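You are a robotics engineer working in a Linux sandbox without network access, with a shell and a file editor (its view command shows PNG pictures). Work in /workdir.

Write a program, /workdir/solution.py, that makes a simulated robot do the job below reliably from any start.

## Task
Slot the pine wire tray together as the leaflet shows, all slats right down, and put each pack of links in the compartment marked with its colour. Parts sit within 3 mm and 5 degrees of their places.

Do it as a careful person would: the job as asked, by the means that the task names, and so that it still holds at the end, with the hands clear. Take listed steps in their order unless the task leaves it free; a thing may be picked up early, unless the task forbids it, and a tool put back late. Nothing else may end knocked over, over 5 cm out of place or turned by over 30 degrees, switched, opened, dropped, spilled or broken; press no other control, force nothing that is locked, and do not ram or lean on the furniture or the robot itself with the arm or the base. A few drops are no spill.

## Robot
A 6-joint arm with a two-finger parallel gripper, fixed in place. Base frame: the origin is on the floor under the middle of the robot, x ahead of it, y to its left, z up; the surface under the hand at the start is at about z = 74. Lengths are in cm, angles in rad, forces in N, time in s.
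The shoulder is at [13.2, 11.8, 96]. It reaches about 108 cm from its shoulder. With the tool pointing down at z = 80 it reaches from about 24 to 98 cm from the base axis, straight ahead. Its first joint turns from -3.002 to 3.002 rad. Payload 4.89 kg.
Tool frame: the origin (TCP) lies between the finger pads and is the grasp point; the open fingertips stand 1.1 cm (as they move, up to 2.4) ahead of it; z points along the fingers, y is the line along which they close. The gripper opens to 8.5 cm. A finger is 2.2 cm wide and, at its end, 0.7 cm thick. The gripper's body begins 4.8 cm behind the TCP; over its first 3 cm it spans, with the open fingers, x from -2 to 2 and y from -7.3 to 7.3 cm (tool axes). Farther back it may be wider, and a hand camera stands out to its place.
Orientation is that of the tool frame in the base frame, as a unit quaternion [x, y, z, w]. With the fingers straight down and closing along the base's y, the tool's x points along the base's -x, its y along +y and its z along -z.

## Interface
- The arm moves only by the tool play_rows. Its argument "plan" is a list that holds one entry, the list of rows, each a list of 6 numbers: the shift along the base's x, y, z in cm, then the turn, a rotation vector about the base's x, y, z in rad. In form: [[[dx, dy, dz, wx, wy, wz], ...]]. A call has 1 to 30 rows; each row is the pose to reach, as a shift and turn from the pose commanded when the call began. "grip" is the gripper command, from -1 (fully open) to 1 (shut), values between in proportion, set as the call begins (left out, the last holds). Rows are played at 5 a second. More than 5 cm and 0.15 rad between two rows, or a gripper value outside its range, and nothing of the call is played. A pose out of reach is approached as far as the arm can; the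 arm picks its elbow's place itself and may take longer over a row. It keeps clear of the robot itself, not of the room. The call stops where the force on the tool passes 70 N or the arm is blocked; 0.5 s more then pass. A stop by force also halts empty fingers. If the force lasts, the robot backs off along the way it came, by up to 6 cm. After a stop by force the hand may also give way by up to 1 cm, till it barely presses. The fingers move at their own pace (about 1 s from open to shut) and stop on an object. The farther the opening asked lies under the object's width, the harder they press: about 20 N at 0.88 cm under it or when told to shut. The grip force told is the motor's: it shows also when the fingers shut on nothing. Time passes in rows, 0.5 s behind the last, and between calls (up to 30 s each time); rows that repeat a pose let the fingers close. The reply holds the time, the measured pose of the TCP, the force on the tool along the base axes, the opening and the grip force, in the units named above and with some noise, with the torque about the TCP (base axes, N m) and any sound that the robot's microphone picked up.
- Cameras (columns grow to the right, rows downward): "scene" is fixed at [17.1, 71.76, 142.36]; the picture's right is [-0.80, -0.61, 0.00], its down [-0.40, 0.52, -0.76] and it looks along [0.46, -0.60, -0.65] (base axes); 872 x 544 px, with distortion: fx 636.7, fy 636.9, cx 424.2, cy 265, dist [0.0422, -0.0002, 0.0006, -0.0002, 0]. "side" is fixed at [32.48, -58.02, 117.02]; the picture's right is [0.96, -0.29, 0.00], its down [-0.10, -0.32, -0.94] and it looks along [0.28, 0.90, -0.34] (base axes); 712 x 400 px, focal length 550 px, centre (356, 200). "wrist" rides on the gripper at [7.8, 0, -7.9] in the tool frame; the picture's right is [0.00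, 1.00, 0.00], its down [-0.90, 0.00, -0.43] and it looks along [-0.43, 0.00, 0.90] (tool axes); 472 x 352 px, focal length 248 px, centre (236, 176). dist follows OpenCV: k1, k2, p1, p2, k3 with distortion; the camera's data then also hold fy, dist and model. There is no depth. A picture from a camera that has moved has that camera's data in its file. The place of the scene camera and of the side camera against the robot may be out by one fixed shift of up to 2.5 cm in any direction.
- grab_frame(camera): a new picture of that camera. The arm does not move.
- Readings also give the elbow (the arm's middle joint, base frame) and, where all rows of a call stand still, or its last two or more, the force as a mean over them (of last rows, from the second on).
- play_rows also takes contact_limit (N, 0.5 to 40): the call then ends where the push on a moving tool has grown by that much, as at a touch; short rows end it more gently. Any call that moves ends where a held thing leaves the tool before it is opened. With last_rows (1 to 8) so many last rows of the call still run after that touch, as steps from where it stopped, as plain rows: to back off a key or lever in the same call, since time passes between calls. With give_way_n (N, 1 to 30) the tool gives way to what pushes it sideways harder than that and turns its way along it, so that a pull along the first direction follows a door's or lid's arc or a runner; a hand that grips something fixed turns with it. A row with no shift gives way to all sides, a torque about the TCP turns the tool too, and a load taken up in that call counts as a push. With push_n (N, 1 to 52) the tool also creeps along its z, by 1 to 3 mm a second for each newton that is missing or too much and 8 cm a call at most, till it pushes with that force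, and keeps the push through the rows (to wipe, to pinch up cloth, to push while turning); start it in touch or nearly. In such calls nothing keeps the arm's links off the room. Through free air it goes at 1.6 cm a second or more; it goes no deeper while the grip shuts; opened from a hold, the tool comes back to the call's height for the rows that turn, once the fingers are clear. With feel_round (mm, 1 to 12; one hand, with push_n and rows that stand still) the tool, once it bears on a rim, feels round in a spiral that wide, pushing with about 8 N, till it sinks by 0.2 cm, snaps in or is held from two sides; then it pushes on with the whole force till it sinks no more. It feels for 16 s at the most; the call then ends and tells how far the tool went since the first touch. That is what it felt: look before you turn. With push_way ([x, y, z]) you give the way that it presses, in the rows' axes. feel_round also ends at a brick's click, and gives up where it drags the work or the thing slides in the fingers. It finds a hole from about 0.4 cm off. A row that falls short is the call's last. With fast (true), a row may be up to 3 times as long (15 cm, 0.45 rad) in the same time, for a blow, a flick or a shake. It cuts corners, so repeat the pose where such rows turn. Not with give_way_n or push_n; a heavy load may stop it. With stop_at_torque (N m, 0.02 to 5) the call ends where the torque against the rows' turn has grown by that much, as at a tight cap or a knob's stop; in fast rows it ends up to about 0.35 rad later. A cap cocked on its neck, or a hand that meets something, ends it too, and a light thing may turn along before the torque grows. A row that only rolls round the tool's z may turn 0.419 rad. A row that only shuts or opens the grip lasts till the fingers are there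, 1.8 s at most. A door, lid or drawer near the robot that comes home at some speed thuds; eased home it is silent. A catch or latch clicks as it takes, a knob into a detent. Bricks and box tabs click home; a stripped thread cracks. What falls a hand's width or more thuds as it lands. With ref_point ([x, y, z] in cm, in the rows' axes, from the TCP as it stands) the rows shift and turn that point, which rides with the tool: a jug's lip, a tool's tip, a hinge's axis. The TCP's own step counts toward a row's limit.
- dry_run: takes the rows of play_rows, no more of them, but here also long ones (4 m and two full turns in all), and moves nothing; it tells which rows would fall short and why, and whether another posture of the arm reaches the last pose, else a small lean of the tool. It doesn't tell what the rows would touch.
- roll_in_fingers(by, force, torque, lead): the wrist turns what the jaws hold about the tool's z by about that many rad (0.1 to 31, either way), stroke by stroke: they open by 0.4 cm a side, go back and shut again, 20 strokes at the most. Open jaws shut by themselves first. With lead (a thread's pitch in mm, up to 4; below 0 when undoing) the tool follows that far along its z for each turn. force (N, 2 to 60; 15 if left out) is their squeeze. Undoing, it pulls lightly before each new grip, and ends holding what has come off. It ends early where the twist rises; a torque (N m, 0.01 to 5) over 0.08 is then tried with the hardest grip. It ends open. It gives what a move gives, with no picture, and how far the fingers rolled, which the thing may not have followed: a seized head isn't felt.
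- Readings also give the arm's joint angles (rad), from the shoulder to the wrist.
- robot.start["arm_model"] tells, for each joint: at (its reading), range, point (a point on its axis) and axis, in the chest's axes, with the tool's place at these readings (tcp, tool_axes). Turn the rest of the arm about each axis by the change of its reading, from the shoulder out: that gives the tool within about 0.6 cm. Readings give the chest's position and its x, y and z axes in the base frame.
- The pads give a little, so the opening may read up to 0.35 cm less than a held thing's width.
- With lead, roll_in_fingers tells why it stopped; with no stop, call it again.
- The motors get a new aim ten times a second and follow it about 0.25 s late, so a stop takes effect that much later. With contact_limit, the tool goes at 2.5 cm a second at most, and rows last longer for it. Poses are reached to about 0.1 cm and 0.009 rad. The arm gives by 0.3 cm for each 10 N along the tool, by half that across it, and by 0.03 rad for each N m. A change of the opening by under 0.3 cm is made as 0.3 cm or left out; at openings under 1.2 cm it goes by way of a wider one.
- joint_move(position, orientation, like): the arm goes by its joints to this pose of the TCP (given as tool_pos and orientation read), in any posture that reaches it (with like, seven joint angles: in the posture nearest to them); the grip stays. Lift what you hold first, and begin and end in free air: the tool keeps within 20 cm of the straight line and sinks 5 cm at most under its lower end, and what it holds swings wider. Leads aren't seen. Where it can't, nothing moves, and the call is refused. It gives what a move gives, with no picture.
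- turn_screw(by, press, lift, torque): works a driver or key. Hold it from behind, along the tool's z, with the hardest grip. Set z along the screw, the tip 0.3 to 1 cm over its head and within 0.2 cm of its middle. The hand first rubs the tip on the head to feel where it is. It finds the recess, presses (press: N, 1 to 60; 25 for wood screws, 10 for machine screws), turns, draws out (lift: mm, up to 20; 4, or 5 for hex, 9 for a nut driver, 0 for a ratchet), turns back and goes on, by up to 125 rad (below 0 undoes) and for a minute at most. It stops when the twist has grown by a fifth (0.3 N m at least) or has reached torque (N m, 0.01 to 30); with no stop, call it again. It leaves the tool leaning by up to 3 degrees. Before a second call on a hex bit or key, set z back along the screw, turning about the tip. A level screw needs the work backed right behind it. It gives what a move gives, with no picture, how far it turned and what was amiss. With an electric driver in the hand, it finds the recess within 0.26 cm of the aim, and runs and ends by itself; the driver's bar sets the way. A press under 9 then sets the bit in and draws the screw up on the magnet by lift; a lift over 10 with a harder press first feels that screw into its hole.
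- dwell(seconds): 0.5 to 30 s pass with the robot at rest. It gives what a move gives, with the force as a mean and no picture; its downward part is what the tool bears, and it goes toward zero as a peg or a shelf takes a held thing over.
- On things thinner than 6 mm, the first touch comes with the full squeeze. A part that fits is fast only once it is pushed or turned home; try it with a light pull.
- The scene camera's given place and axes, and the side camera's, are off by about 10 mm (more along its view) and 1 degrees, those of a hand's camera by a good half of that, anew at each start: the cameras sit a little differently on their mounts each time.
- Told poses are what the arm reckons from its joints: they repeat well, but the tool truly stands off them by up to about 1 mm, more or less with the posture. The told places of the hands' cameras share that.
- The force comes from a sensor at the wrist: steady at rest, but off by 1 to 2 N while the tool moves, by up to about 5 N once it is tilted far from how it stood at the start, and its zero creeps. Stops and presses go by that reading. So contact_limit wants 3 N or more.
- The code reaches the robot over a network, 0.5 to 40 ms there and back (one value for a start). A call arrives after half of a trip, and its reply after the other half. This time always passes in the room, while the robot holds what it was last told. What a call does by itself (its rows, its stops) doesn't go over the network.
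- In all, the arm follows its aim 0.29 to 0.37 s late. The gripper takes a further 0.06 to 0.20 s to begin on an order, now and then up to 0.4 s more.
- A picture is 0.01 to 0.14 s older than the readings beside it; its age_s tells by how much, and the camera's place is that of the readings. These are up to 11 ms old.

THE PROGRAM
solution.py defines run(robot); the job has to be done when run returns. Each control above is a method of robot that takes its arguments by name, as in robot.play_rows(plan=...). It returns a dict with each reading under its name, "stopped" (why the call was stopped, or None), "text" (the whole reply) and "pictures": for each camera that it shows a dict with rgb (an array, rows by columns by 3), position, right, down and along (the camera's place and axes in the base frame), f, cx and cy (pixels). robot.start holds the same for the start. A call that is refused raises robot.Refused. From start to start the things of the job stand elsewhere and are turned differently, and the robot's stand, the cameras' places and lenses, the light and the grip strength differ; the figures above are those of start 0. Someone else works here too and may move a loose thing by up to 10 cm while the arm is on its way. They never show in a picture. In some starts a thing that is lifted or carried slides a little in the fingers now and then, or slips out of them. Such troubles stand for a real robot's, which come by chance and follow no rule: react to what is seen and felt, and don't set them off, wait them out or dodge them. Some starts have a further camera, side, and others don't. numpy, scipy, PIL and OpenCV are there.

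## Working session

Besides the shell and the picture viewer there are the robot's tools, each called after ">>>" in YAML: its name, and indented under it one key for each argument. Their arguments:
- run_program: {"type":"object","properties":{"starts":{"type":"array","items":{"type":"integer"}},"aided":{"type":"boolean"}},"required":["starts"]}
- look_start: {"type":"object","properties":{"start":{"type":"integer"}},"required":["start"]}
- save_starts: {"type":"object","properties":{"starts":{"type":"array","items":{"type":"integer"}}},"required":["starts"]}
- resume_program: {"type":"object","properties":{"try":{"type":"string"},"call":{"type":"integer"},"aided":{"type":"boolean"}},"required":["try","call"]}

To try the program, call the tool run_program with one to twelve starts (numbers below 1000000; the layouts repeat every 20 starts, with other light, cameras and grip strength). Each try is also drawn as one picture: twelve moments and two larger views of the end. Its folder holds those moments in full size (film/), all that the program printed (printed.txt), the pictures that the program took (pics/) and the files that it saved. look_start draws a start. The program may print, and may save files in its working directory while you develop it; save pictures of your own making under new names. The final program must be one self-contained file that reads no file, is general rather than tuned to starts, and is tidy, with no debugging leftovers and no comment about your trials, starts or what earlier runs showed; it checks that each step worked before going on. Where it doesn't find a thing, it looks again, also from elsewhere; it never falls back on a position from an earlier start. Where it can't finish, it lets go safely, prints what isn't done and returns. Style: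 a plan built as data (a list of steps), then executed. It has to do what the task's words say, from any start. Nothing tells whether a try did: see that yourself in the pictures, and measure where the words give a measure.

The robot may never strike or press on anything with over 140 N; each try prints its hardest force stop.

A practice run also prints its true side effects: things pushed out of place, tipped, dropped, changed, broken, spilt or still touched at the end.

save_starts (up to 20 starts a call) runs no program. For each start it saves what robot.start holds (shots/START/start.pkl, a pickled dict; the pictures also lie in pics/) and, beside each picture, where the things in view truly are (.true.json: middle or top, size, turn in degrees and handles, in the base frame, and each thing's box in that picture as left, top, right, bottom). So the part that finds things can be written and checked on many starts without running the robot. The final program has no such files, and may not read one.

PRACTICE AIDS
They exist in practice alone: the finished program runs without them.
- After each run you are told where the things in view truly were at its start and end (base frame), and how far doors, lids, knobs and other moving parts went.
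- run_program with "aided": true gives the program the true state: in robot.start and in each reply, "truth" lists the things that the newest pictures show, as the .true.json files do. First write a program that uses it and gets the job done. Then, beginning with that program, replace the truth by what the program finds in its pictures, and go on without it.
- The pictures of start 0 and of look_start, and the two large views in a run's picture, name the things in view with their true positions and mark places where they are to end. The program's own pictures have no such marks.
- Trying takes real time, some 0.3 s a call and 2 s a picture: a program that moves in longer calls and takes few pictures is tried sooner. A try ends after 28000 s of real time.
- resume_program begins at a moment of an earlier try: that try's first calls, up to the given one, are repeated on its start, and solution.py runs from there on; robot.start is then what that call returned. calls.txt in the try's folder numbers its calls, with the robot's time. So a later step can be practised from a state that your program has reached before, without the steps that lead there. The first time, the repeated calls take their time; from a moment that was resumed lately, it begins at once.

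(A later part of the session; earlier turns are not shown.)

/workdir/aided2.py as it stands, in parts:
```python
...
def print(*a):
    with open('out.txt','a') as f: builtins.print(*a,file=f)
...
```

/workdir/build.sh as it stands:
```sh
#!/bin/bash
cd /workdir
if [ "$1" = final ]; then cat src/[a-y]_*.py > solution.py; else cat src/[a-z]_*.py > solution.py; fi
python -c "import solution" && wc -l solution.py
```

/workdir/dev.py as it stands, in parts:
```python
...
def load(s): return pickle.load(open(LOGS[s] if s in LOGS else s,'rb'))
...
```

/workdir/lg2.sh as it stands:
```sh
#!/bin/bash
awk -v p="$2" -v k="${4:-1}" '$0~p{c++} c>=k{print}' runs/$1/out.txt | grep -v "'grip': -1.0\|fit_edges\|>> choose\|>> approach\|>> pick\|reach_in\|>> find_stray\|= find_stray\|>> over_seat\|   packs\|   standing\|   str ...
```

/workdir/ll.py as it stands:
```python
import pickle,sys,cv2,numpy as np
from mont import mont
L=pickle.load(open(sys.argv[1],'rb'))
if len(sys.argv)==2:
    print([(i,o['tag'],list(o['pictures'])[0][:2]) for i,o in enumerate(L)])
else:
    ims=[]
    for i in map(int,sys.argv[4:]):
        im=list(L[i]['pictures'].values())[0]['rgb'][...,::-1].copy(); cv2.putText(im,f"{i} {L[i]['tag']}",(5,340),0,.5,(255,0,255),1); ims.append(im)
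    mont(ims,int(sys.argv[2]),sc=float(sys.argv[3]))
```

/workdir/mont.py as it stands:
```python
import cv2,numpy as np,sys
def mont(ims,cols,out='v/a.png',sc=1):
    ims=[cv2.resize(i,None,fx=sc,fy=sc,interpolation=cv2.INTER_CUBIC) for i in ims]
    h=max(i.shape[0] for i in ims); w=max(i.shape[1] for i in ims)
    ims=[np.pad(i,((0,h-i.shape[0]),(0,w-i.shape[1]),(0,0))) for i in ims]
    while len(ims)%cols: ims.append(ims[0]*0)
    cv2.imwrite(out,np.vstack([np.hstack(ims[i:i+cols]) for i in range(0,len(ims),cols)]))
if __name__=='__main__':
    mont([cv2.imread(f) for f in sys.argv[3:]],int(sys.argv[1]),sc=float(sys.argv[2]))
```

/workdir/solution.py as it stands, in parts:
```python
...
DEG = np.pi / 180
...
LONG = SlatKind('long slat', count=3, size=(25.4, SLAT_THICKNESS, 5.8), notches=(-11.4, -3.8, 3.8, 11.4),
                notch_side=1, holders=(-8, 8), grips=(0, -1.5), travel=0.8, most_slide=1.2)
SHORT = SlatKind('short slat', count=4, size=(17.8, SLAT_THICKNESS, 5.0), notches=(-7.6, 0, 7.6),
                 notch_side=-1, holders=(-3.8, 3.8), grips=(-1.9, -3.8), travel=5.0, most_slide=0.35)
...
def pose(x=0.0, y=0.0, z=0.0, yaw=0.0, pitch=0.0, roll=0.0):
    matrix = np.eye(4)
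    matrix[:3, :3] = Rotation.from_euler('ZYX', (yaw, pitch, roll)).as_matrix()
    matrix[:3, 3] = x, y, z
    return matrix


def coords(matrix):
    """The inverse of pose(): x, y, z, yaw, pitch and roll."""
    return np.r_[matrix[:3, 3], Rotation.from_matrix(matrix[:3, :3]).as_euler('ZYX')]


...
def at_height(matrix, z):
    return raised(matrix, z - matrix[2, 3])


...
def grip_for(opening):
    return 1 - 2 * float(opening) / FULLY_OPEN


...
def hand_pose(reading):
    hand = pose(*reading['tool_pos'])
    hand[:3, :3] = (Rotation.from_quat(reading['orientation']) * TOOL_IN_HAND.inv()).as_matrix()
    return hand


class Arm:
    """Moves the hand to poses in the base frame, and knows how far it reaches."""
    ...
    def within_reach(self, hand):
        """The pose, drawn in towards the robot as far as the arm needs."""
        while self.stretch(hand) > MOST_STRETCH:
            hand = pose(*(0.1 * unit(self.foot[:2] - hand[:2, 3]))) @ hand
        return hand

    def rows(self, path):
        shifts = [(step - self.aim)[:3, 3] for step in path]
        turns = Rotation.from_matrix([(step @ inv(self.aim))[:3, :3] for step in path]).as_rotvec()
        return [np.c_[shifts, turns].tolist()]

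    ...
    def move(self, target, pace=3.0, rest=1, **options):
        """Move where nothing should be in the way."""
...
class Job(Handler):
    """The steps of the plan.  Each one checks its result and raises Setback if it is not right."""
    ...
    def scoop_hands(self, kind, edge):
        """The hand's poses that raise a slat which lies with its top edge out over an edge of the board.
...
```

```bash
cd /workdir && cat t18.py mk2.py; cat src/c_view.py | sed -n 1,110p; python ll.py runs/027_start499/log.pkl 2 1.4 45 46 47 57
```

```text
from dev import *
S=pickle.load(open('S.pkl','rb'))
run=sys.argv[1]; col=sys.argv[2]; L=load(f'runs/{run}/log.pkl'); mount,plate,g=S[run]
ims=[]
for k in map(int,sys.argv[3:]):
    v=wview(L[k],mount,g)
    crop=np.s_[:200,120:360]
    ims+=[np.uint8(np.clip(v.rgb*g*1.4,0,255))[...,::-1][crop],np.uint8(255*np.dstack([tint(v,col),tint(v,col),tint(v,'band')]))[crop]]
mont(ims,4,sc=1.5)
# mount, plate, gains of unaided runs from their logs
from dev import *
import os,re
S=pickle.load(open('S.pkl','rb'))
def P(s):
    c=np.array(re.findall(r'-?[\d.]+',s),float); c[3:]*=DEG; return pose(*c)
for d in sorted(glob.glob('runs/0*_start*')):
    run=d[5:]
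    if run<'021' or run in S or not os.path.exists(d+'/log.pkl'): continue
    txt=open(d+'/out.txt').read(); m=re.search(r'= calibrate \((<.*?>) (<.*?>)',txt)
    if not m: continue
    L=load(d+'/log.pkl'); vs=[wview(o) for o in L if o['tag']=='calibrate_camera'][-5:]
    mount,plate=calibrate(vs,P(m.group(2)))
    vs[-1].camera=vs[-1].told@mount
    S[run]=(mount,plate,white_balance(vs[-1],plate)); print(run,S[run][2])
pickle.dump(S,open('S.pkl','wb'))
# --------------------------------------------------------------------------------- pictures

FLAT = (0.5, 0.5, 0, 0.03, 0, 0)        # slack of a thing that can only slide on a level top


class View:
    """A picture with its camera.  mount corrects the told camera pose; blockers hide things."""

    def __init__(self, picture, mount=np.eye(4), gains=1.0, blockers=()):
        self.rgb = np.asarray(picture['rgb'], np.float32)
        self.focal = np.array([picture['f'], picture.get('fy', picture['f'])])
        self.centre = np.array([picture['cx'], picture['cy']]) - 0.5
        self.bulge = picture.get('dist', [0.0])[0]
        self.told = pose(*picture['position'])
        axes = np.transpose([picture['right'], picture['down'], picture['along']])
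        self.told[:3, :3] = Rotation.from_matrix(axes).as_matrix()
        self.camera = self.told @ mount
        self.gains = np.float32(gains)
        self.blockers = list(blockers)

    @cached_property
    def pale(self):
        """High on pine and white, low on the mat and on strong colours."""
        return self.rgb.min(2)

    @cached_property
    def hsv(self):
        return cv2.split(cv2.cvtColor(cv2.GaussianBlur(self.rgb * self.gains, (0, 0), 0.8), cv2.COLOR_RGB2HSV))

    def project(self, points, camera=None):
        local = carried(inv(self.camera if camera is None else camera), points)
        flat = local[..., :2] / np.maximum(local[..., 2:], 1e-3)
        flat *= 1 + self.bulge * np.minimum((flat ** 2).sum(-1, keepdims=True), 1)
        return flat * self.focal + self.centre

    def on_level(self, z):
        """The point at a height that each pixel shows (for a lens without distortion)."""
        pixels = np.stack(np.meshgrid(*map(np.arange, self.rgb.shape[1::-1])), -1)
        rays = np.dstack([(pixels - self.centre) / self.focal, np.ones(pixels.shape[:2])]) @ self.camera[:3, :3].T
        return self.camera[:3, 3] + rays * (z - self.camera[2, 3]) / np.minimum(rays[..., 2:], -0.01)

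    def sees(self, points, solids=()):
        pixels = self.project(points)
        seen = ((pixels > 3) & (pixels < np.array(self.rgb.shape[1::-1]) - 4)).all(-1)
        for solid in self.blockers + list(solids):
            seen[seen] = ~solid.hides(self.camera[:3, 3], points[seen])
        return seen

    def read(self, image, points):
        """The values of an image of this view where the points show."""
        pixels = self.project(points)
        return map_coordinates(image, [pixels[..., 1], pixels[..., 0]], float, order=1, mode='nearest')

    def match(self, edges, where, reach, solids):
        """Look within reach pixels for a model's edges: model points, pixels, normals, count."""
        edges = edges[self.sees(carried(where, edges[:, 0]), solids)]
        points, outward = edges[:, 0], edges[:, 1]
        pixels = self.project(carried(where, points))
        along = self.project(carried(where, points + 0.01 * np.cross(outward, (0, 0, 1)))) - pixels
        normals = unit(along[:, ::-1] * (1, -1))
        steps = np.arange(-reach - 1, reach + 1.01, 0.25)
        line = pixels[:, None] + steps[:, None] * normals[:, None]
        values = map_coordinates(self.pale, [line[..., 1], line[..., 0]], order=3, mode='nearest')
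        fall = -4 * gaussian_filter1d(values ** 3, 2.5, axis=1, order=1, mode='nearest')
        before, here, after = fall[:, :-2], fall[:, 1:-1], fall[:, 2:]
        contrast = here / (3 * np.maximum(values[:, 1:-1], 20) ** 2)
        peaks = np.where((here >= before) & (here > after) & (contrast > 3), here, 0)
        best = np.arange(len(points)), peaks.argmax(1)
        shift = steps[1:-1][best[1]] + 0.125 * ((before - after) / (before - 2 * here + after - 1e-9))[best]
        found = peaks[best] > 0
        return Match(self, points[found], (pixels + shift[:, None] * normals)[found], normals[found], len(points))


class Match(namedtuple('Match', 'view points pixels normals sought')):
    """Model points and the places across their edges at which a view shows them."""

    def misses(self, where, camera=None):
        return ((self.view.project(carried(where, self.points), camera) - self.pixels) * self.normals).sum(1)


def outline(x_low, x_high, width, z, gap=0.5):
    """Edge samples (point, direction from light to dark) round a light, level rectangle."""
    edges = [((x, side * width / 2, z), (0, side, 0))
             for side in (-1, 1) for x in spread(x_low + 0.2, x_high - 0.2, gap)]
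    edges += [((x, y, z), (side, 0, 0)) for side, x in ((-1, x_low), (1, x_high))
              for y in spread(0.15 - width / 2, width / 2 - 0.15, min(gap, width / 8))]
    return np.array(edges)


def plate_edges():
    rays = [np.array([np.cos(a), np.sin(a), 0]) for a in np.arange(0, 360, 12) * DEG]
    dots = [(np.r_[dot, 0] + DOT_RADIUS * ray, -ray) for dot in DOTS for ray in rays]
    return np.concatenate([outline(-PLATE[0] / 2, PLATE[0] / 2, PLATE[1], 0), dots])


def slat_edges(kind):
    """The outline of a slat's top, between its notches."""
    length, thickness, height = kind.size
    cuts = [n + side * NOTCH_MOUTH / 2 for n in kind.notches for side in (-1, 1) if kind.notch_side > 0]
    cuts = [-length / 2] + cuts + [length / 2]
    return np.concatenate([outline(low, high, thickness, height / 2) for low, high in zip(cuts[::2], cuts[1::2])])


def adjust(where, slack, misses, scale):
    """The pose near where with the least misses; slack tells how free each of its coords is."""
    slack = np.array(slack, float)
    free = np.diag(slack)[slack > 0]
    best = least_squares(lambda d: np.r_[misses(where @ pose(*(d @ free))), scale * d],
                         np.zeros(len(free)), loss='cauchy', f_scale=scale, max_nfev=30)
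    return where @ pose(*(best.x @ free))
```

View /workdir/v/a.png

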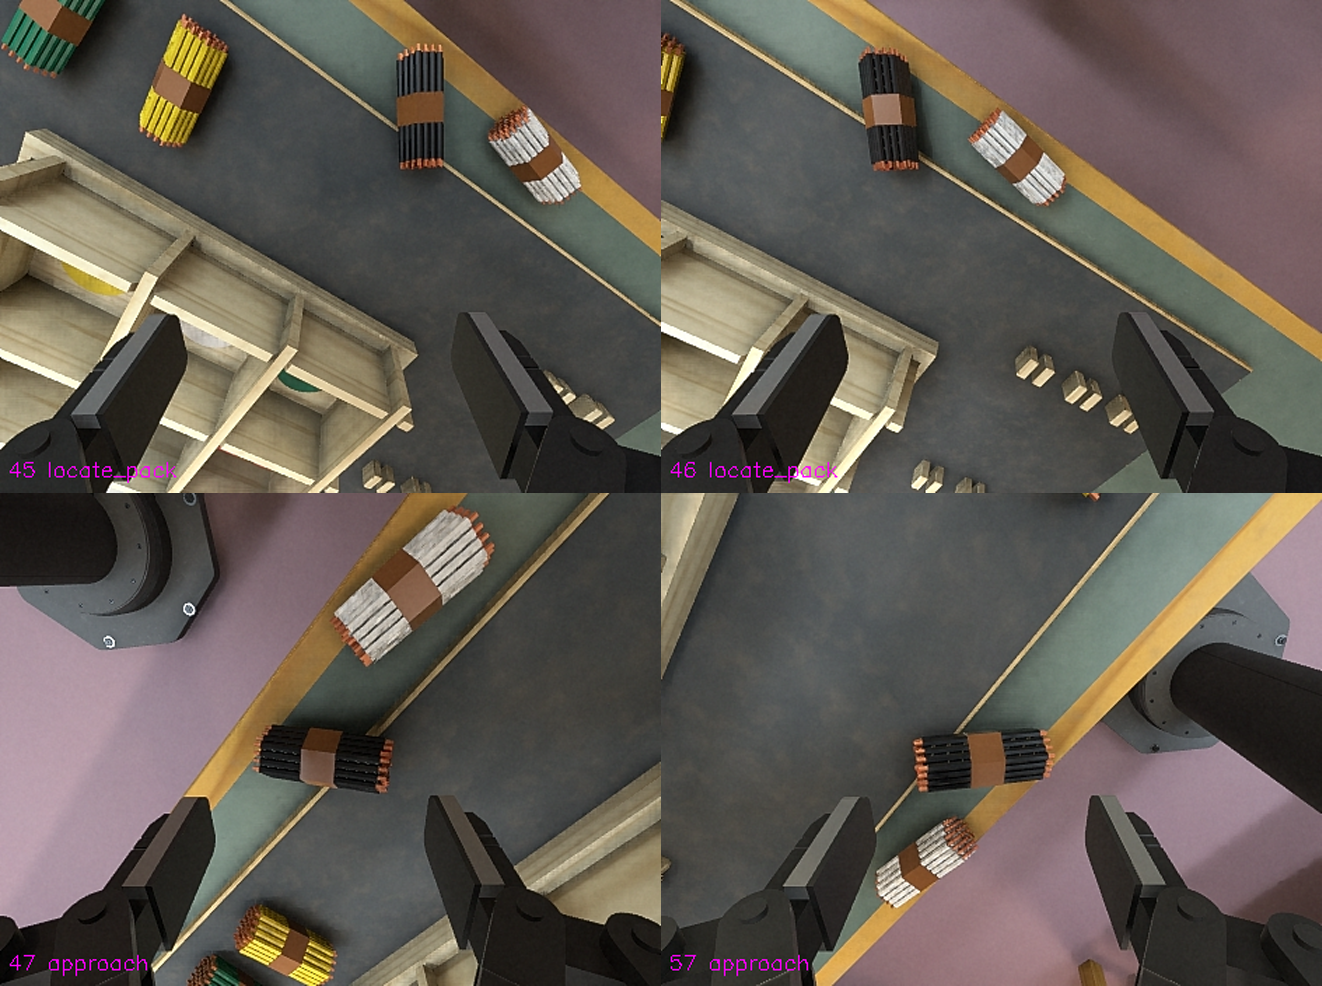

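```bash
cd /workdir && python - <<'EOF'
import glob,json
for s in sorted(int(p.split('/')[1]) for p in glob.glob('shots/*')):
    seen={}
    for f in glob.glob(f'shots/{s}/**/*.true.json',recursive=True):
        d=json.load(open(f)); d=d if isinstance(d,list) else d.get('things',d)
        for t in d:
            if 'pack' in t['name'] or 'board' in t['name']: seen[t['name']]=t
    b=[t for n,t in seen.items() if 'board' in n]
    key=[k for k in ('centre','middle') if k in list(seen.values())[0]][0]
    print(s,b[0][key][:2] if b else None,[(n[:5],t[key],t.get('yaw'),t.get('tilt')) for n,t in seen.items() if 'pack' in n and (t.get('yaw') or t.get('tilt'))])
EOF
./lg2.sh 027_start499 ">> stock_pack <-3.80 7.60" 24 1
```

```text
0 None [('blue ', [46.6, 30.6, 75.1], 89.0, 0), ('black', [45.1, 23.2, 75.1], 71.0, 0)]
1 [69.5, 21.0] [('blue ', [53.1, 34.8, 76.1], 55.0, 0), ('black', [51.3, 22.0, 75.1], 83.0, 0)]
2 None [('blue ', [63.2, 45.6, 76.1], 129.0, 0), ('black', [55.6, 35.4, 75.1], -91.0, 0)]
3 [69.5, 21.0] [('blue ', [51.4, 33.9, 75.7], 154.0, 15)]
4 None [('black', [50.5, 26.4, 75.1], -86.0, 0)]
5 None [('blue ', [66.6, 26.8, 76.1], -173.0, 0), ('black', [60.5, 11.2, 75.1], 112.0, 0), ('green', [65.5, -1.5, 76.1], -154.0, 0), ('white', [68.8, 16.3, 76.1], 58.0, 0)]
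6 None [('blue ', [56.3, 27.0, 76.1], 13.0, 0), ('black', [50.4, 11.1, 75.1], -90.0, 60), ('green', [50.7, -1.0, 75.1], -71.0, 0), ('white', [50.7, 18.3, 75.6], 3.0, 12)]
7 None [('blue ', [51.3, 40.5, 75.7], -151.0, 15), ('green', [52.3, 14.0, 75.9], -163.0, 19), ('yello', [50.0, 20.1, 75.1], 89.0, 60)]
8 None [('blue ', [70.5, 41.1, 76.1], 75.0, 0), ('yello', [65.1, 20.3, 75.1], -106.0, 0)]
9 None [('blue ', [50.8, 28.8, 75.1], -75.0, 60)]
10 None [('blue ', [50.2, 36.0, 75.1], -86.0, 0), ('green', [56.0, 7.0, 76.1], -19.0, 0), ('white', [53.8, 28.8, 76.1], -27.0, 0)]
11 [69.5, 16.0] [('red l', [51.5, 15.4, 75.1], -95.0, 0), ('blue ', [59.3, 28.5, 76.1], -4.0, 0)]
12 None [('blue ', [61.2, 35.2, 75.1], 100.0, 0), ('black', [61.0, 25.0, 75.1], -84.0, 0)]
13 None [('blue ', [64.7, 30.7, 76.1], -89.0, 0), ('green', [55.5, 4.0, 75.1], -68.0, 0)]
14 [69.5, 16.0] [('red l', [50.7, 14.7, 75.1], -105.0, 0), ('black', [58.7, 17.4, 76.1], 155.0, 0), ('green', [56.6, 2.3, 76.1], -120.0, 0)]
15 None [('blue ', [46.4, 26.4, 75.7], 45.0, 16), ('white', [45.8, 18.2, 75.1], 107.0, 0)]
16 None [('blue ', [68.1, 33.0, 76.1], -177.0, 0), ('yello', [66.8, 13.3, 75.8], -25.0, 16)]
17 [64.5, 16.0] [('black', [45.8, 21.9, 75.1], 110.0, 0)]
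18 [74.5, 21.0] [('blue ', [59.3, 34.8, 76.1], 140.0, 0), ('white', [54.5, 27.7, 75.1], 85.0, 0)]
19 [64.5, 16.0] [('blue ', [51.2, 28.0, 76.1], 107.0, 0), ('black', [46.8, 19.2, 75.8], -143.0, 17), ('green', [52.7, 2.5, 76.1], -12.0, 0), ('white', [45.0, 26.4, 75.1], 80.0, 0)]
>> stock_pack <-3.80 7.60 1.12|90.0 0.0 0.0>
#453 pic 119  short [68.2, 4.5, 78.9] yaw -91.0 tilt 0 inhand [ 8.57  0.3  -9.14]
= fit_pack green (<52.78 2.39 75.90|-12.0 0.0 0.0> 0.90)
= fit_pack green (<52.77 2.40 76.04|-12.0 0.0 0.0> 0.89)
= fit_pack yellow (<52.56 8.44 75.96|-0.2 0.0 0.0> 0.90)
= fit_pack yellow (<52.56 8.42 76.04|-0.3 0.0 0.0> 0.90)
= locate_pack green <52.77 2.40 76.04|-12.0 0.0 0.0>
>> fetch_pack green <52.77 2.40 76.04|-12.0 0.0 0.0> <-3.80 7.60 1.12|90.0 0.0 0.0>
= choose_grasp (0.00 ..<52.77 2.40 78.09|-12.0 0.0 0.0> <-3.80 7.60 1.12|-90.0 0.0 0.0>)
#454 <52.80 2.39 87.31|-11.8 -0.3 -0.2> F[0.2, 0.4, -0.7] w3.6 {'grip': 0.15} 
#455 <52.80 2.38 82.57|-11.8 -0.3 -0.2> F[-0.2, 0.2, -0.3] w3.6 {} 
#456 pic 120  yellow [52.5, 8.5, 76.1] yaw 0.0 tilt 0 inhand [-1.58  5.95 -6.44]
= fit_pack green (<52.77 2.40 76.04|-12.0 0.0 0.0> 0.00)
PRINT put its pack in the near left compartment: the green pack has moved
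#457 <52.78 2.41 87.30|-11.8 -0.3 -0.2> F[0.5, 0.7, -0.6] w3.6 {} 
>> survey
#458 <52.76 2.39 94.78|-11.8 -0.4 -0.2> F[0.4, 0.2, -0.8] w3.6 {} 
#472 pic 127  short [68.4, 27.3, 78.9] yaw -91.0 tilt 0 inhand [  5.94 -12.53 -21.36]
>> stock_pack <-3.80 7.60 1.12|90.0 0.0 0.0>
#476 pic 129  short [68.2, 4.5, 78.9] yaw -91.0 tilt 0 inhand [ 3.16  9.85 -9.09]
= fit_pack green (<53.53 -5.03 75.86|-25.5 0.0 0.0> 0.91)
= fit_pack green (<53.53 -5.02 76.04|-25.5 0.0 0.0> 0.89)
= locate_pack green <53.53 -5.02 76.04|-25.5 0.0 0.0>
>> fetch_pack green <53.53 -5.02 76.04|-25.5 0.0 0.0> <-3.80 7.60 1.12|90.0 0.0 0.0>
```

```bash
cd /workdir && cat > lp.py <<'EOF'
# list pics of a final-build run with hand poses
import sys,glob,json,numpy as np
from solution import *
def hand_of(d):
    cam=pose(*d['position']); cam[:3,:3]=Rotation.from_matrix(np.transpose([d['right'],d['down'],d['along']])).as_matrix()
    ct=pose(7.8,0,-7.9); ct[:3,:3]=Rotation.from_matrix(np.transpose([[0,1,0],[-.903,0,-.43],[-.43,0,.903]])).as_matrix()
    return cam@inv(ct)@pose(pitch=np.pi)
if __name__=='__main__':
    last=-9; out=[]
    for f in sorted(glob.glob(f'runs/{sys.argv[1]}/pics/*wrist.json')):
        n=int(f.split('/')[-1].split('_')[0]); c=coords(hand_of(json.load(open(f)))); c[3:]/=DEG
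        if n<int(sys.argv[2]) or n>int(sys.argv[3]): continue
        if n-last>4: out.append('\n')
        out.append(f'{n}:{c[0]:.0f},{c[1]:.0f},{c[2]:.0f}|{c[3]:.0f} '); last=n
    print(''.join(out))
EOF
python lp.py 026_start562 150 700; grep -v "play_rows\|grab" runs/026_start562/calls.txt | awk '{printf "%s ", $1}'
```

```text
154:75,41,89|0 158:75,41,86|0 
172:75,9,88|0 
182:75,19,89|0 186:75,19,86|
249 305 306 307 308 309 310 311 312 313 314 315 316 317 318 319 320 321 322 323 324 325 326 327 328 329 330 331 332 333 334 335 336 337 338 339 340 341 342 343 379 380 381 382 383 384 385 386 387 388 389 390 391 392 393 394 395 396 397 398 399 400 401 402 403 404 405 406 407 408 409 410 411 412 413 414 415 416 417 457 458 459 460 461 462 463 464 465 466 467 468 469 470 471 472 473 474 475 476 477 478 479 480 481 482 483 484 485 486 487 488 489 490 491 492 493 494 495 540 596 648 
```

```bash
cd /workdir && python lp.py 026_start562 186 700 | cut -c1-250; sed -n '240,306p' runs/026_start562/calls.txt | awk '{printf "%s:%s%s ", $1,$2,substr($4,1,1)}'
```

```text
186:75,19,86|0 
199:75,5,88|0 
211:82,35,100|0 214:75,27,100|0 216:72,7,10
240:486.9p 241:486.9g 242:499.9p 243:501.6p 244:504.0p 245:506.3p 246:507.4p 247:509.4p 248:511.1p 249:511.5d 250:512.8p 251:517.9p 252:523.0p 253:528.0p 254:528.9p 255:532.0p 256:534.9p 257:537.0p 258:538.6p 259:540.1p 260:545.2p 261:546.9p 262:546.9g 263:548.6p 264:548.6g 265:550.3p 266:550.3g 267:552.0p 268:552.0g 269:553.7p 270:553.7g 271:565.5p 272:568.4p 273:569.7p 274:572.6p 275:572.6g 276:574.3p 277:574.3g 278:576.6p 279:576.6g 280:578.5p 281:578.5g 282:580.6p 283:580.6g 284:582.7p 285:582.8g 286:584.6p 287:584.7g 288:618.3p 289:618.4g 290:620.0p 291:620.1g 292:621.8p 293:621.8g 294:623.5p 295:623.5g 296:625.2p 297:625.2g 298:637.8p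 299:639.5p 300:641.8p 301:644.6p 302:645.7p 303:647.7p 304:649.4p 305:649.8d 306:649.9d 
```

```bash
cd /workdir && python lp.py 026_start562 186 700 | tr '\n' '/' | fold -w 200; echo; P=runs/026_start562/pics; python mont.py 4 0.75 $P/237_wrist.png $P/266_wrist.png $P/264_wrist.png $P/293_wrist.png $P/291_wrist.png $P/287_wrist.png $(ls $P/36*.png | tail -2)
```

```text
/186:75,19,86|0 /199:75,5,88|0 /211:82,35,100|0 214:75,27,100|0 216:72,7,10/ls: cannot access 'runs/026_start562/pics/36*.png': No such file or directory
[ WARN:0@0.009] global loadsave.cpp:275 findDecoder imread_('runs/026_start562/pics/237_wrist.png'): can't open/read file: check file path/integrity
[ WARN:0@0.030] global loadsave.cpp:275 findDecoder imread_('runs/026_start562/pics/293_wrist.png'): can't open/read file: check file path/integrity
[ WARN:0@0.030] global loadsave.cpp:275 findDecoder imread_('runs/026_start562/pics/291_wrist.png'): can't open/read file: check file path/integrity
[ WARN:0@0.030] global loadsave.cpp:275 findDecoder imread_('runs/026_start562/pics/287_wrist.png'): can't open/read file: check file path/integrity
Traceback (most recent call last):
  File "/workdir/mont.py", line 9, in <module>
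    mont([cv2.imread(f) for f in sys.argv[3:]],int(sys.argv[1]),sc=float(sys.argv[2]))
    ~~~~^^^^^^^^^^^^^^^^^^^^^^^^^^^^^^^^^^^^^^^^^^^^^^^^^^^^^^^^^^^^^^^^^^^^^^^^^^^^^^
  File "/workdir/mont.py", line 3, in mont
    ims=[cv2.resize(i,None,fx=sc,fy=sc,interpolation=cv2.INTER_CUBIC) for i in ims]
         ~~~~~~~~~~^^^^^^^^^^^^^^^^^^^^^^^^^^^^^^^^^^^^^^^^^^^^^^^^^^
cv2.error: OpenCV(4.12.0) /io/opencv/modules/imgproc/src/resize.cpp:4208: error: (-215:Assertion failed) !ssize.empty() in function 'resize'
```

View /workdir/v/a.png

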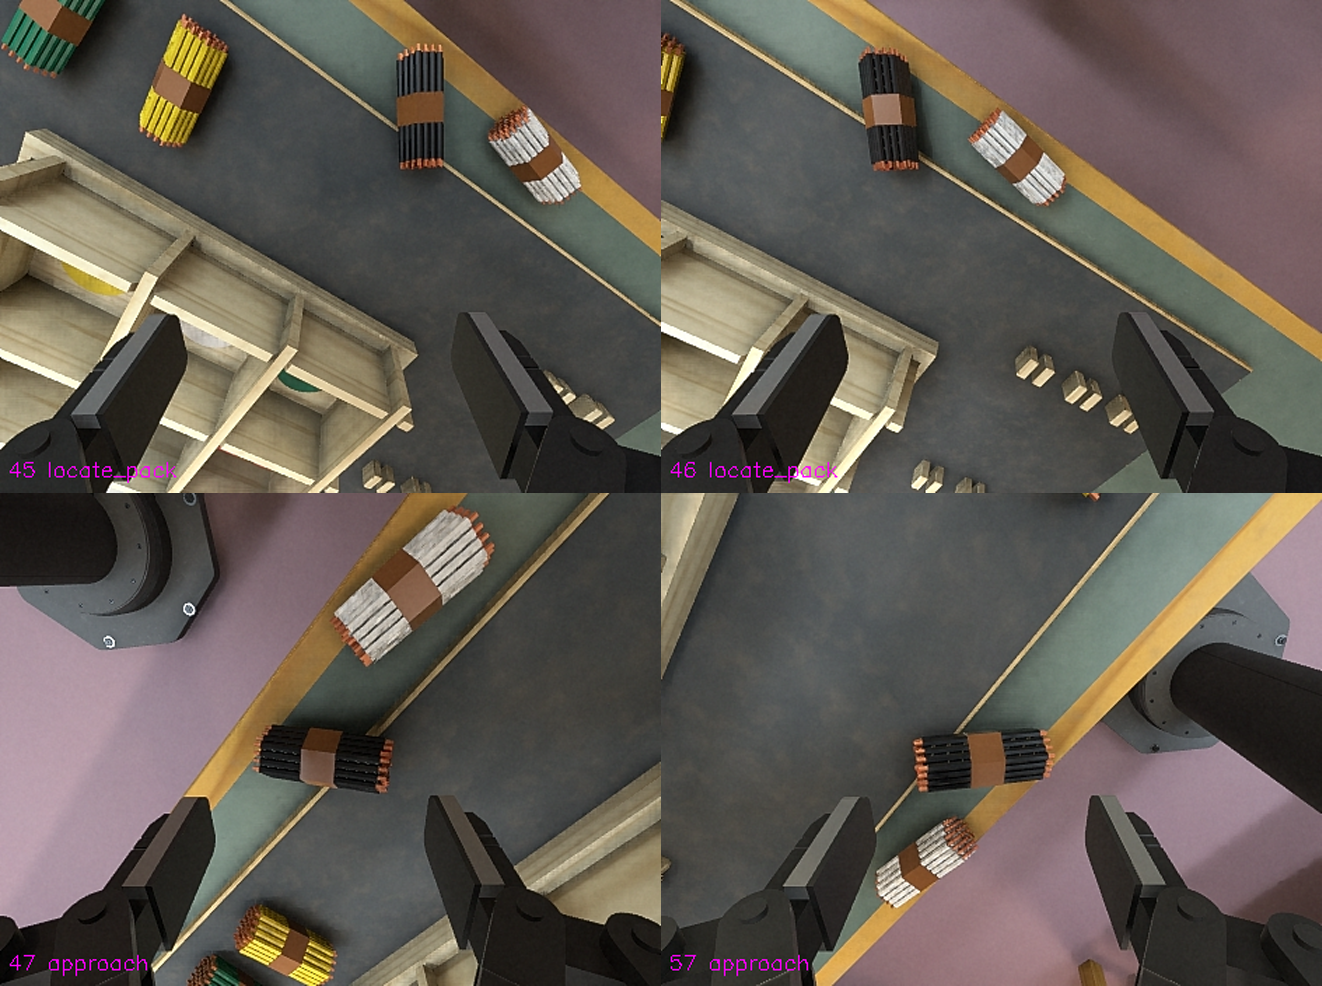

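```bash
cd /workdir && sed -i 's/^from solution import \*/from final_026 import */' lp.py; python lp.py 026_start562 186 700 | fold -w 200
```

```text
186:75,19,86|0 
199:75,5,88|0 
211:82,35,100|0 214:75,27,100|0 216:72,7,100|0 218:60,14,100|0 220:60,31,100|0 222:60,48,100|0 224:72,55,100|0 227:75,1,89|0 
238:75,34,89|0 242:75,34,86|0 
256:82,35,100|0 258:75,27,100|0 260:72,7,100|0 262:60,14,100|0 264:60,31,100|0 266:60,48,100|0 268:72,55,100|0 271:70,0,99|5 273:81,1,99|5 275:74,10,99|5 277:79,19,99|5 279:68,18,99|5 
302:49,63,95|-90 304:49,52,95|-90 306:58,58,95|-90 308:67,52,95|-90 310:67,63,95|-90 
316:82,35,100|0 318:75,27,100|-0 320:72,7,100|-0 322:60,14,100|-0 324:60,31,100|-0 326:60,48,100|-0 328:72,55,100|-0 331:49,63,95|-90 333:49,52,95|-90 335:58,58,95|-90 337:67,52,95|-90 339:67,63,95|-9
0 
392:82,35,100|0 394:75,27,100|0 396:72,7,100|0 398:60,14,100|0 400:60,31,100|0 402:60,48,100|0 404:72,55,100|0 407:53,58,97|-90 409:53,47,97|-90 411:62,53,97|-90 413:71,47,97|-90 415:71,58,97|-90 
472:82,35,100|0 474:75,27,100|0 476:72,7,100|0 478:60,14,100|0 480:60,31,100|0 482:60,48,100|0 484:72,55,100|0 487:57,54,95|-90 489:57,43,95|-90 491:66,49,95|-90 493:75,43,95|-90 495:75,54,95|-90 
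556:82,35,100|0 558:75,27,100|-0 560:72,7,100|-0 562:60,14,100|-0 564:60,31,100|-0 566:60,48,100|-0 568:72,55,100|-0 571:57,54,95|-90 573:57,43,95|-90 575:66,49,95|-90 577:75,43,95|-90 579:75,55,95|-9
0 
602:49,63,95|-90 604:49,52,95|-90 606:58,58,95|-90 608:67,52,95|-90 610:67,63,95|-90 
615:82,35,100|-0 617:75,27,100|-0 619:72,7,100|-0 621:60,14,100|-0 623:60,31,100|-0 626:60,48,100|-0 628:72,55,100|-0 630:49,63,95|-90 632:49,52,95|-90 634:58,58,95|-90 636:67,52,95|-90 638:67,63,95|-
90 
656:49,63,95|-90 658:49,52,95|-90 660:58,58,95|-90 662:67,52,95|-90 664:67,63,95|-90 
669:82,35,100|0 671:75,27,100|-0 673:72,7,100|-0 675:60,14,100|-0 677:60,31,100|-0 679:60,48,100|-0 681:72,55,100|-0 684:49,63,95|-90 686:49,52,95|-90 688:58,58,95|-90 690:67,52,95|-90 692:67,63,95|-9
0 
```

```bash
cd /workdir && P=runs/026_start562/pics; python mont.py 4 0.75 $P/275_wrist.png $P/306_wrist.png $P/308_wrist.png $P/335_wrist.png $P/411_wrist.png $P/491_wrist.png $P/606_wrist.png $P/688_wrist.png; sed -n 95,181p src/d_find.py
```

```text
    return found


def find_standing_slats(views, kind, ground, radius, solids):
    """The poses of the slats of a kind that stand level with a point and near it, the surest first."""
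    length, thickness, height = kind.size
    foot = [(along, 0, 0.5 - height / 2) for along in spread(-length / 2, length / 2, 0.5)]
    found = []
    for top in light_rectangles(views, np.add(ground, (0, 0, height)), radius, length, thickness, 14):
        where, agreeing = fit_edges(views, slat_edges(kind), raised(top, -height / 2), FLAT, (3, 2), solids)
        if agreeing > 0.75 and clearance(carried(where, foot), solids) > 0:
            found.append((agreeing, where))
    return [where for _, where in sorted(found, key=lambda fit: -fit[0])]


def stray_pine(view, tray, dots, solids):
    """Per pixel: 1 on pine that no known thing explains, 0 where nothing can be told, below 0 off pine."""
    hue, saturation, value = view.hsv
    glare = (view.rgb.max(2) > 245) & (saturation < 0.2)
    pine = np.uint8(glare | (abs(hue - 52) < 24) & (saturation < 0.5) & (value * (saturation - 0.03) > 6))
    red, near = view.rgb[..., 0], np.ones((5, 5))
    pine &= cv2.erode(pine, near) | (2 * red > cv2.erode(red, near) + cv2.dilate(red, near))
    floor = carried(inv(tray), view.on_level(tray[2, 3]))[..., :2]
    dotted = np.any([norm(floor - dot, axis=-1) < DOT_RADIUS - 0.25 for dot in dots], 0)
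    table = view.on_level(tray[2, 3] - 3)
    plain = view.sees(table, [solid.grown(0.25) for solid in solids[1:]])
    plain &= dotted | view.sees(table, [solids[0].grown(0.25)])
    return np.float32(np.where(pine, plain, -1.5) * view.sees(table))


class SlatSearch:
    """Seeks the pose, any way up, in which a slat covers the most stray pine in some views."""

    def __init__(self, kind, views, evidence, solids, region):
        self.views, self.evidence, self.region = views, evidence, region
        self.solids = [solid for solid in solids if region.distance(solid.pose[:3, 3]) < norm(solid.halves)]
        self.chance = np.random.default_rng(0)
        self.size = np.array(kind.size)
        body = (Halton(3, scramble=False).random(1500) - 0.5) * self.size
        notched = abs(body[:, :1] - kind.notches).min(1) < SLAT_THICKNESS / 2
        self.body = body[~(notched & (body[:, 2] * kind.notch_side > 0))]

    def cover(self, guesses, blur):
        """For rows of coords: the area of stray pine that each covers, less for each unlikely feature.

        A slat is unlikely to sink into a solid, to hang high or to lean.
        """
        turns = Rotation.from_euler('ZYX', guesses[:, 3:]).as_matrix()
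        points = self.body[:int(60 / blur)] @ turns.transpose(0, 2, 1) + guesses[:, None, :3]
        sunk = np.max([np.maximum(-solid.distance(points[:, :int(16 / blur)]), 0) for solid in self.solids], 0)
        total = -100 * sunk.mean(1) - 5 * sunk.max(1)
        leaning = np.minimum(10 * abs(guesses[:, 5]), 4 * abs(np.cos(guesses[:, 5])))
        total -= 0.2 * (guesses[:, 2] - self.region.pose[2, 3]) + np.minimum(leaning, 1.5)
        for view, image in zip(self.views, self.evidence):
            image = np.pad(cv2.GaussianBlur(image, (0, 0), 7 * blur)[1:-1, 1:-1], 1)
            facing = abs(unit(view.camera[:3, 3] - guesses[:, None, :3]) @ turns)[:, 0]
            total += facing @ (self.size.prod() / self.size) * view.read(image, points).mean(1) / len(self.views)
        return total - 20 * np.maximum(self.region.distance(guesses[:, :3]), 0)

    def improve(self, guesses, first_blur):
        """Keep the best guesses and vary them, ever more finely; the best cover and its pose."""
        for blur in np.geomspace(first_blur, 0.07, 14):
            scores = self.cover(guesses, blur)
            best = guesses[np.argsort(-scores)[:int(100 * blur)]]
            changes = self.chance.normal(size=(int(1200 * blur), 6)) * blur * (1, 1, 1, 0.08, 0.08, 0.3)
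            changes[::2, 5] = 0
            guesses = np.r_[best, self.chance.choice(best, len(changes)) + changes]
        return scores.max(), pose(*best[0])

    def best(self):
        """The best pose within the region, or None if no slat shows there."""
        halves = self.region.halves
        spots = carried(self.region.pose, self.chance.uniform(-halves, halves, (int(50 * halves.prod()), 3)))
        support = sum(view.read(image, spots) for view, image in zip(self.views, self.evidence))
        spots = spots[np.argsort(-support)[:900]]
        found = []
        for roll in np.array([0, 0, 45, 90, -45, -90]) * DEG:
            yaw, along = self.chance.uniform(-0.5, 0.5, (2, 3000)) * [[np.pi], [self.size[0]]]
            x, y, z = self.chance.choice(spots, 3000).T
            guesses = np.broadcast_arrays(x + along * np.cos(yaw), y + along * np.sin(yaw), z, yaw, 0, roll)
            found.append(self.improve(np.transpose(guesses), 0.7))
        where = max(found, key=lambda result: result[0])[1]
        ways_up = [way for way in (where, where @ pose(roll=np.pi)) if way[2, 2] > -0.8]
        cover, where = max((self.improve(coords(way)[None], 0.2) for way in ways_up), key=lambda result: result[0])
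        return where if cover > 2 else None
```

View /workdir/v/a.png

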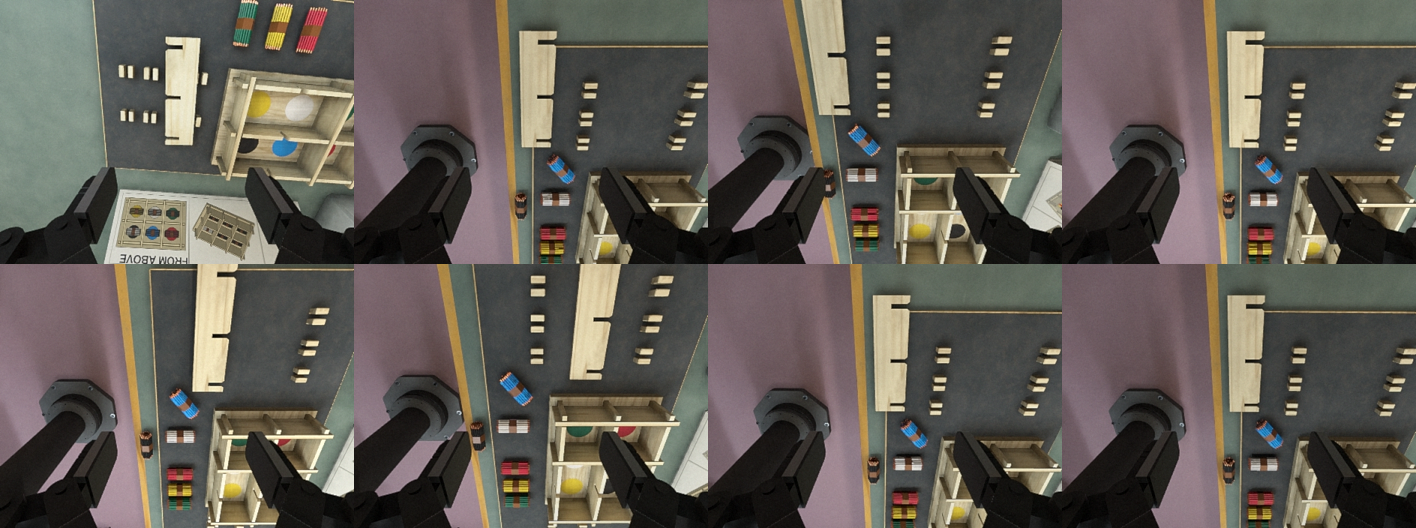

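```bash
cd /workdir && ./build.sh final && cat >> solution.py <<'EOF'

def run(robot):
    st=dict(robot.start)
    class R:
        Refused=robot.Refused
        def play_rows(s,**k):
            o=robot.play_rows(**k); print(len(k['plan'][0]),(coords(hand_pose(o))/[1,1,1,DEG,DEG,DEG]).round(1),o['joint angles'],[l[:400] for l in o['text'].split('\n') if not l.split(':')[0] in o]); return o
    import pickle
    o=robot.dwell(seconds=0.5)
    arm=Arm.__new__(Arm); arm.robot=R(); arm.reading=o; arm.aim=arm.hand
    print(o['joint angles'])
    edge=pose(74.5,31,75)@pose(-16.5,28,yaw=90*DEG)
    hands=Job.scoop_hands(None,SHORT,edge)
    outside=edge @ pose(0, 2, 0.6) @ inv(edge) @ hands[0]
    try:
        arm.move(at_height(outside,87.4),rest=2,grip=grip_for(2.2))
        arm.move(outside,pace=1.0,contact_limit=6)
    except Setback as e: print(e)
EOF
python lp.py 026_start478 60 700 | cut -c1-100; python - <<'EOF'
import pickle
s=pickle.load(open('/workdir/shots/2/start.pkl','rb')); print(s['arm_model'])
EOF
```

```text
1605 solution.py

62:75,17,100|-0 64:72,-3,100|-0 66:60,4,100|-0 69:60,21,100|-0 71:60,38,100|-0 73:72,45,100|-0 76:71
109:68,-12,95|89 111:68,-1,95|89 113:59,-7,95|89 115:50,-1,95|89 117:50,-12,95|89 
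133:82,25,100|-0 135:75,17,100|-0 137:72,-3,100|-0 139:60,4,100|-0 141:60,21,100|-0 143:60,38,100|-0
160:85,20,90|-91 164:85,20,82|-91 
178:75,50,89|-0 
190:77,20,90|89 194:77,20,82|89 
208:62,-7,89|89 
219:70,20,90|89 
225:82,25,100|0 227:75,17,100|0 229:72,-3,100|0 231:60,4,100|0 233:60,21,100|0 235:60,38,100|0 237:7
260:82,25,100|-0 262:75,17,100|-0 264:72,-3,100|-0 266:60,4,100|-0 268:60,21,100|-0 271:60,38,100|-0
297:82,25,100|-0 299:75,17,100|-0 301:72,-3,100|-0 303:60,4,100|-0 305:60,21,100|-0 307:60,38,100|-0
332:82,25,100|0 334:75,17,100|0 336:72,-3,100|0 338:60,4,100|0 340:60,21,100|0 342:60,38,100|0 344:7
395:82,25,100|0 397:75,17,100|-0 399:72,-3,100|-0 401:60,4,100|-0 403:60,21,100|0 405:60,38,100|-0 4
429:82,25,100|0 431:75,17,100|0 433:72,-3,100|0 435:60,4,100|0 437:60,21,100|0 440:60,38,100|0 442:7
474:82,25,100|-0 476:75,17,100|-0 478:72,-3,100|-0 480:60,4,100|-0 482:60,21,100|-0 484:60,38,100|-0
515:82,25,100|-0 517:75,17,100|-0 519:72,-3,100|-0 521:60,4,100|-0 523:60,21,100|-0 525:60,38,100|-0
541:69,20,90|89 545:70,20,82|89 
557:74,3,88|-0 
568:75,31,89|-0 572:75,31,86|-1 
584:74,-1,88|-0 
593:75,9,89|-1 597:75,9,86|-1 
610:74,-5,88|-0 
620:76,24,89|-1 624:75,24,86|-1 
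636:75,-9,88|-0 
647:75,16,89|-1 651:75,16,86|-1 
663:69,13,88|-1 665:69,23,88|-1 668:63,18,83|-0 
677:82,29,86|89 
687:82,22,89|-91 689:61,27,88|-41 691:67,35,88|-41 694:59,35,83|-41 
{'at': [0.84003, -0.08063, 0.0, 1.87117, 1.78949, 1.57132, 0.83846], 'range': [[-2.96706, 2.96706], [-1.65806, 1.95477], [0.0, 0.0], [0.03491, 2.86234], [-1.15192, 4.76475], [-2.96706, 2.96706], [-3.05433, 3.05433]], 'point': [[6.0, 0.0, 0.0], [-4.28, 9.21, 0.0], [-4.28, 9.21, 0.0], [3.19, -2.08, 42.36], [28.73, 26.41, 33.81], [19.27, 34.88, 33.81], [25.94, 42.32, 23.8]], 'axis': [[0.0, 0.0, 1.0], [-0.7447, 0.6674, 0.0], [0.0, 0.0, 0.0], [-0.7447, 0.6674, 0.0], [0.7447, -0.6674, 0.0], [-0.6674, -0.7447, 0.0011], [-0.0003, -0.0012, -1.0]], 'slides': [False, False, False, False, False, False, False], 'tcp': [25.94, 42.3, 9.6], 'tool_axes': [[-1.0, -0.0016, 0.0003], [-0.0016, 1.0, -0.0012], [-0.0003, -0.0012, -1.0]]}
```

>>> resume_program:
  try: "026_start562"
  call: 270

```text
start 562: the program ran to its end; ended at 560 s after 3 calls; force stops 0; side effects: none; picture: runs/028_start562/film.png
truly, at the start (base frame, cm): long notched slat middle [74.5, 51.0, 77.9], turned 0.0 degrees; long notched slat middle [74.5, 55.5, 77.9], turned 0.0 degrees; long notched slat middle [74.5, 60.0, 77.9], turned 0.0 degrees; short notched slat middle [74.5, 13.0, 77.5], turned -90.0 degrees; short notched slat middle [74.5, 9.0, 77.5], turned -90.0 degrees; short notched slat middle [74.5, 5.0, 77.5], turned -90.0 degrees; short notched slat middle [74.5, 1.0, 77.5], turned -90.0 degrees; red link pack middle [62.5, 28.5, 76.1], turned 0.0 degrees; blue link pack middle [63.2, 45.6, 76.1], turned 129.0 degrees; black link pack middle [55.6, 35.4, 75.1], turned -91.0 degrees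; green link pack middle [62.5, 18.5, 76.1], turned 0.0 degrees; white link pack middle [62.5, 38.5, 76.1], turned 0.0 degrees; yellow link pack middle [62.5, 23.5, 76.1], turned 0.0 degrees
truly, at the end (base frame, cm): long notched slat middle [85.6, 31.1, 78.5], turned -90.0 degrees; long notched slat middle [78.0, 31.0, 78.5], turned -90.0 degrees; long notched slat middle [70.4, 31.0, 78.5], turned 90.0 degrees; short notched slat middle [78.0, 42.4, 78.9], turned -90.0 degrees; short notched slat middle [78.0, 19.6, 78.9], turned -90.0 degrees; short notched slat middle [58.7, 58.9, 75.3], turned 176.0 degrees; short notched slat middle [78.0, 34.8, 78.9], turned -90.0 degrees; red link pack middle [62.5, 28.5, 76.1], turned 0.0 degrees; blue link pack middle [63.2, 45.6, 76.1], turned 129.0 degrees; black link pack middle [55.6, 35.4, 75.1], turned -91.0 degrees; green link pack middle [62.5, 18.5, 76.1], turned 0.0 degrees; white link pack middle [62.5, 38.5, 76.1], turned 0.0 degrees; yellow link pack middle [62.5, 23.5, 76.1], turned 0.0 degrees; tray kit board middle [74.5, 31.0, 75.3], turned -90.0 degrees; grooved pine floor middle [78.0, 31.0, 75.7], turned -90.0 degrees
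[0.651, 1.105, 0.0, 0.354, 1.461, 1.571, 2.224]
22 [ 63.4  62.   93.1 -43.4  -0.  -11.2] [0.672, 1.26, 0.0, 0.059, 1.124, 1.597, 1.433] []
11 [ 59.5  60.8  90.9   8.9 -12.8 -13.2] [0.777, 0.852, 0.0, 0.991, 1.89, 1.887, 0.639] []
a move fell short
```

```bash
cd /workdir && python lp.py 026_start478 220 540 | tr ' ' '\n' | grep -v ",100|" | tr '\n' ' ' | fold -w 200; ./build.sh final && cat >> solution.py <<'EOF'

def run(robot):
    arm=Arm(robot); seen=set()
    E=[pose(x,y,75,yaw=90*DEG) for x in (48,53,58,68) for y in range(-20,62,8)]+[pose(x,y,75) for x in (52,60,68,76,84) for y in (46,51,56,61,66)]
    out=[]
    for edge in E:
        hands=Job.scoop_hands(None,LONG,edge)
        outside=edge @ pose(0, 2, 0.6) @ inv(edge) @ hands[0]
        top=at_height(outside,87.4)
        path=[arm.within_reach(pose(*coords(top)[:4])),top,outside,hands[0],hands[10],hands[-1]]
        t=robot.dry_run(plan=arm.rows(path))['text']
        s=max(map(arm.stretch,path[1:]))
        if 'would fall short' in t and s<0.99:
            out.append(f'{edge[0,3]:.0f},{edge[1,3]:.0f}:{s:.2f}')
            if len(seen)<3: seen.add(t); print(out[-1],t[:600])
    print(out)
EOF
```

```text
 240:71,15,105|-96 242:70,4,105|-96 244:80,9,105|-96 246:88,2,105|-96 248:89,13,105|-96  276:72,15,105|-106 278:70,4,105|-106 280:80,8,104|-106 282:87,-1,104|-106 284:90,10,105|-105  312:71,12,105|-93
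 314:71,1,105|-93 316:80,7,105|-93 318:89,0,105|-93 320:89,11,105|-93  347:71,15,106|-96 349:70,4,106|-96 351:79,9,106|-96 353:88,3,106|-96 355:89,14,106|-96 374:72,13,106|-99 376:70,2,105|-99 378:80,
7,105|-99 380:88,-1,105|-99 382:89,10,105|-99  410:66,-6,99|-0 412:77,-6,99|-0 414:71,3,99|-0 416:77,12,99|-0 418:66,12,99|-0   488:62,46,99|-90 490:62,35,99|-90 492:71,41,99|-90 494:80,35,99|-90 496:
80,46,99|-90  530:73,54,89|-0  1605 solution.py
```

>>> run_program:
  starts: [2]
  aided: true

```text
start 2: the program ran to its end; ended at 2 s after 69 calls; force stops 0; side effects: none; picture: runs/029_start2/film.png
truly, at the start (base frame, cm): long notched slat middle [74.5, 51.0, 77.9], turned 0.0 degrees; long notched slat middle [74.5, 55.5, 77.9], turned 0.0 degrees; long notched slat middle [74.5, 60.0, 77.9], turned 0.0 degrees; short notched slat middle [74.5, 13.0, 77.5], turned -90.0 degrees; short notched slat middle [74.5, 9.0, 77.5], turned -90.0 degrees; short notched slat middle [74.5, 5.0, 77.5], turned -90.0 degrees; short notched slat middle [74.5, 1.0, 77.5], turned -90.0 degrees; red link pack middle [62.5, 28.5, 76.1], turned 0.0 degrees; blue link pack middle [63.2, 45.6, 76.1], turned 129.0 degrees; black link pack middle [55.6, 35.4, 75.1], turned -91.0 degrees; green link pack middle [62.5, 18.5, 76.1], turned 0.0 degrees; white link pack middle [62.5, 38.5, 76.1], turned 0.0 degrees; yellow link pack middle [62.5, 23.5, 76.1], turned 0.0 degrees
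truly, at the end (base frame, cm): long notched slat middle [74.5, 51.0, 77.9], turned 0.0 degrees; long notched slat middle [74.5, 55.5, 77.9], turned 0.0 degrees; long notched slat middle [74.5, 60.0, 77.9], turned 0.0 degrees; short notched slat middle [74.5, 13.0, 77.5], turned -90.0 degrees; short notched slat middle [74.5, 9.0, 77.5], turned -90.0 degrees; short notched slat middle [74.5, 5.0, 77.5], turned -90.0 degrees; short notched slat middle [74.5, 1.0, 77.5], turned -90.0 degrees; red link pack middle [62.5, 28.5, 76.1], turned 0.0 degrees; blue link pack middle [63.2, 45.6, 76.1], turned 129.0 degrees; black link pack middle [55.6, 35.4, 75.1], turned -91.0 degrees; green link pack middle [62.5, 18.5, 76.1], turned 0.0 degrees; white link pack middle [62.5, 38.5, 76.1], turned 0.0 degrees; yellow link pack middle [62.5, 23.5, 76.1], turned 0.0 degrees
48,-12:0.45 would fall short: row 2, 3, 4, 5, 6 (row 2: the arm would meet the robot's body; short by 0.0 cm and 0.157 rad; another posture of the arm reaches the last pose)
48,-4:0.43 would fall short: row 2, 3, 4, 5, 6 (row 2: the arm would meet the robot's body; short by 0.0 cm and 0.262 rad; another posture of the arm reaches the last pose)
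48,4:0.43 would fall short: row 2, 3, 4, 5, 6 (row 2: the arm would meet the robot's body; short by 0.0 cm and 0.279 rad; another posture of the arm reaches the last pose)
['48,-12:0.45', '48,-4:0.43', '48,4:0.43', '48,12:0.45', '53,-4:0.49', '53,4:0.49']
```

```bash
cd /workdir && P=runs/026_start478/pics; python mont.py 4 0.75 $P/227_wrist.png $P/233_wrist.png $P/240_wrist.png $P/244_wrist.png $P/280_wrist.png $P/316_wrist.png $P/378_wrist.png $P/414_wrist.png $P/435_wrist.png $P/440_wrist.png $P/492_wrist.png $P/525_wrist.png; ls $P/4[4-7]*.png | tr '\n' ' ' | sed 's/runs.026_start478.pics.//g; s/_wrist.png//g'
```

```text
440 442 444 446 448 450 452 474 476 478 
```

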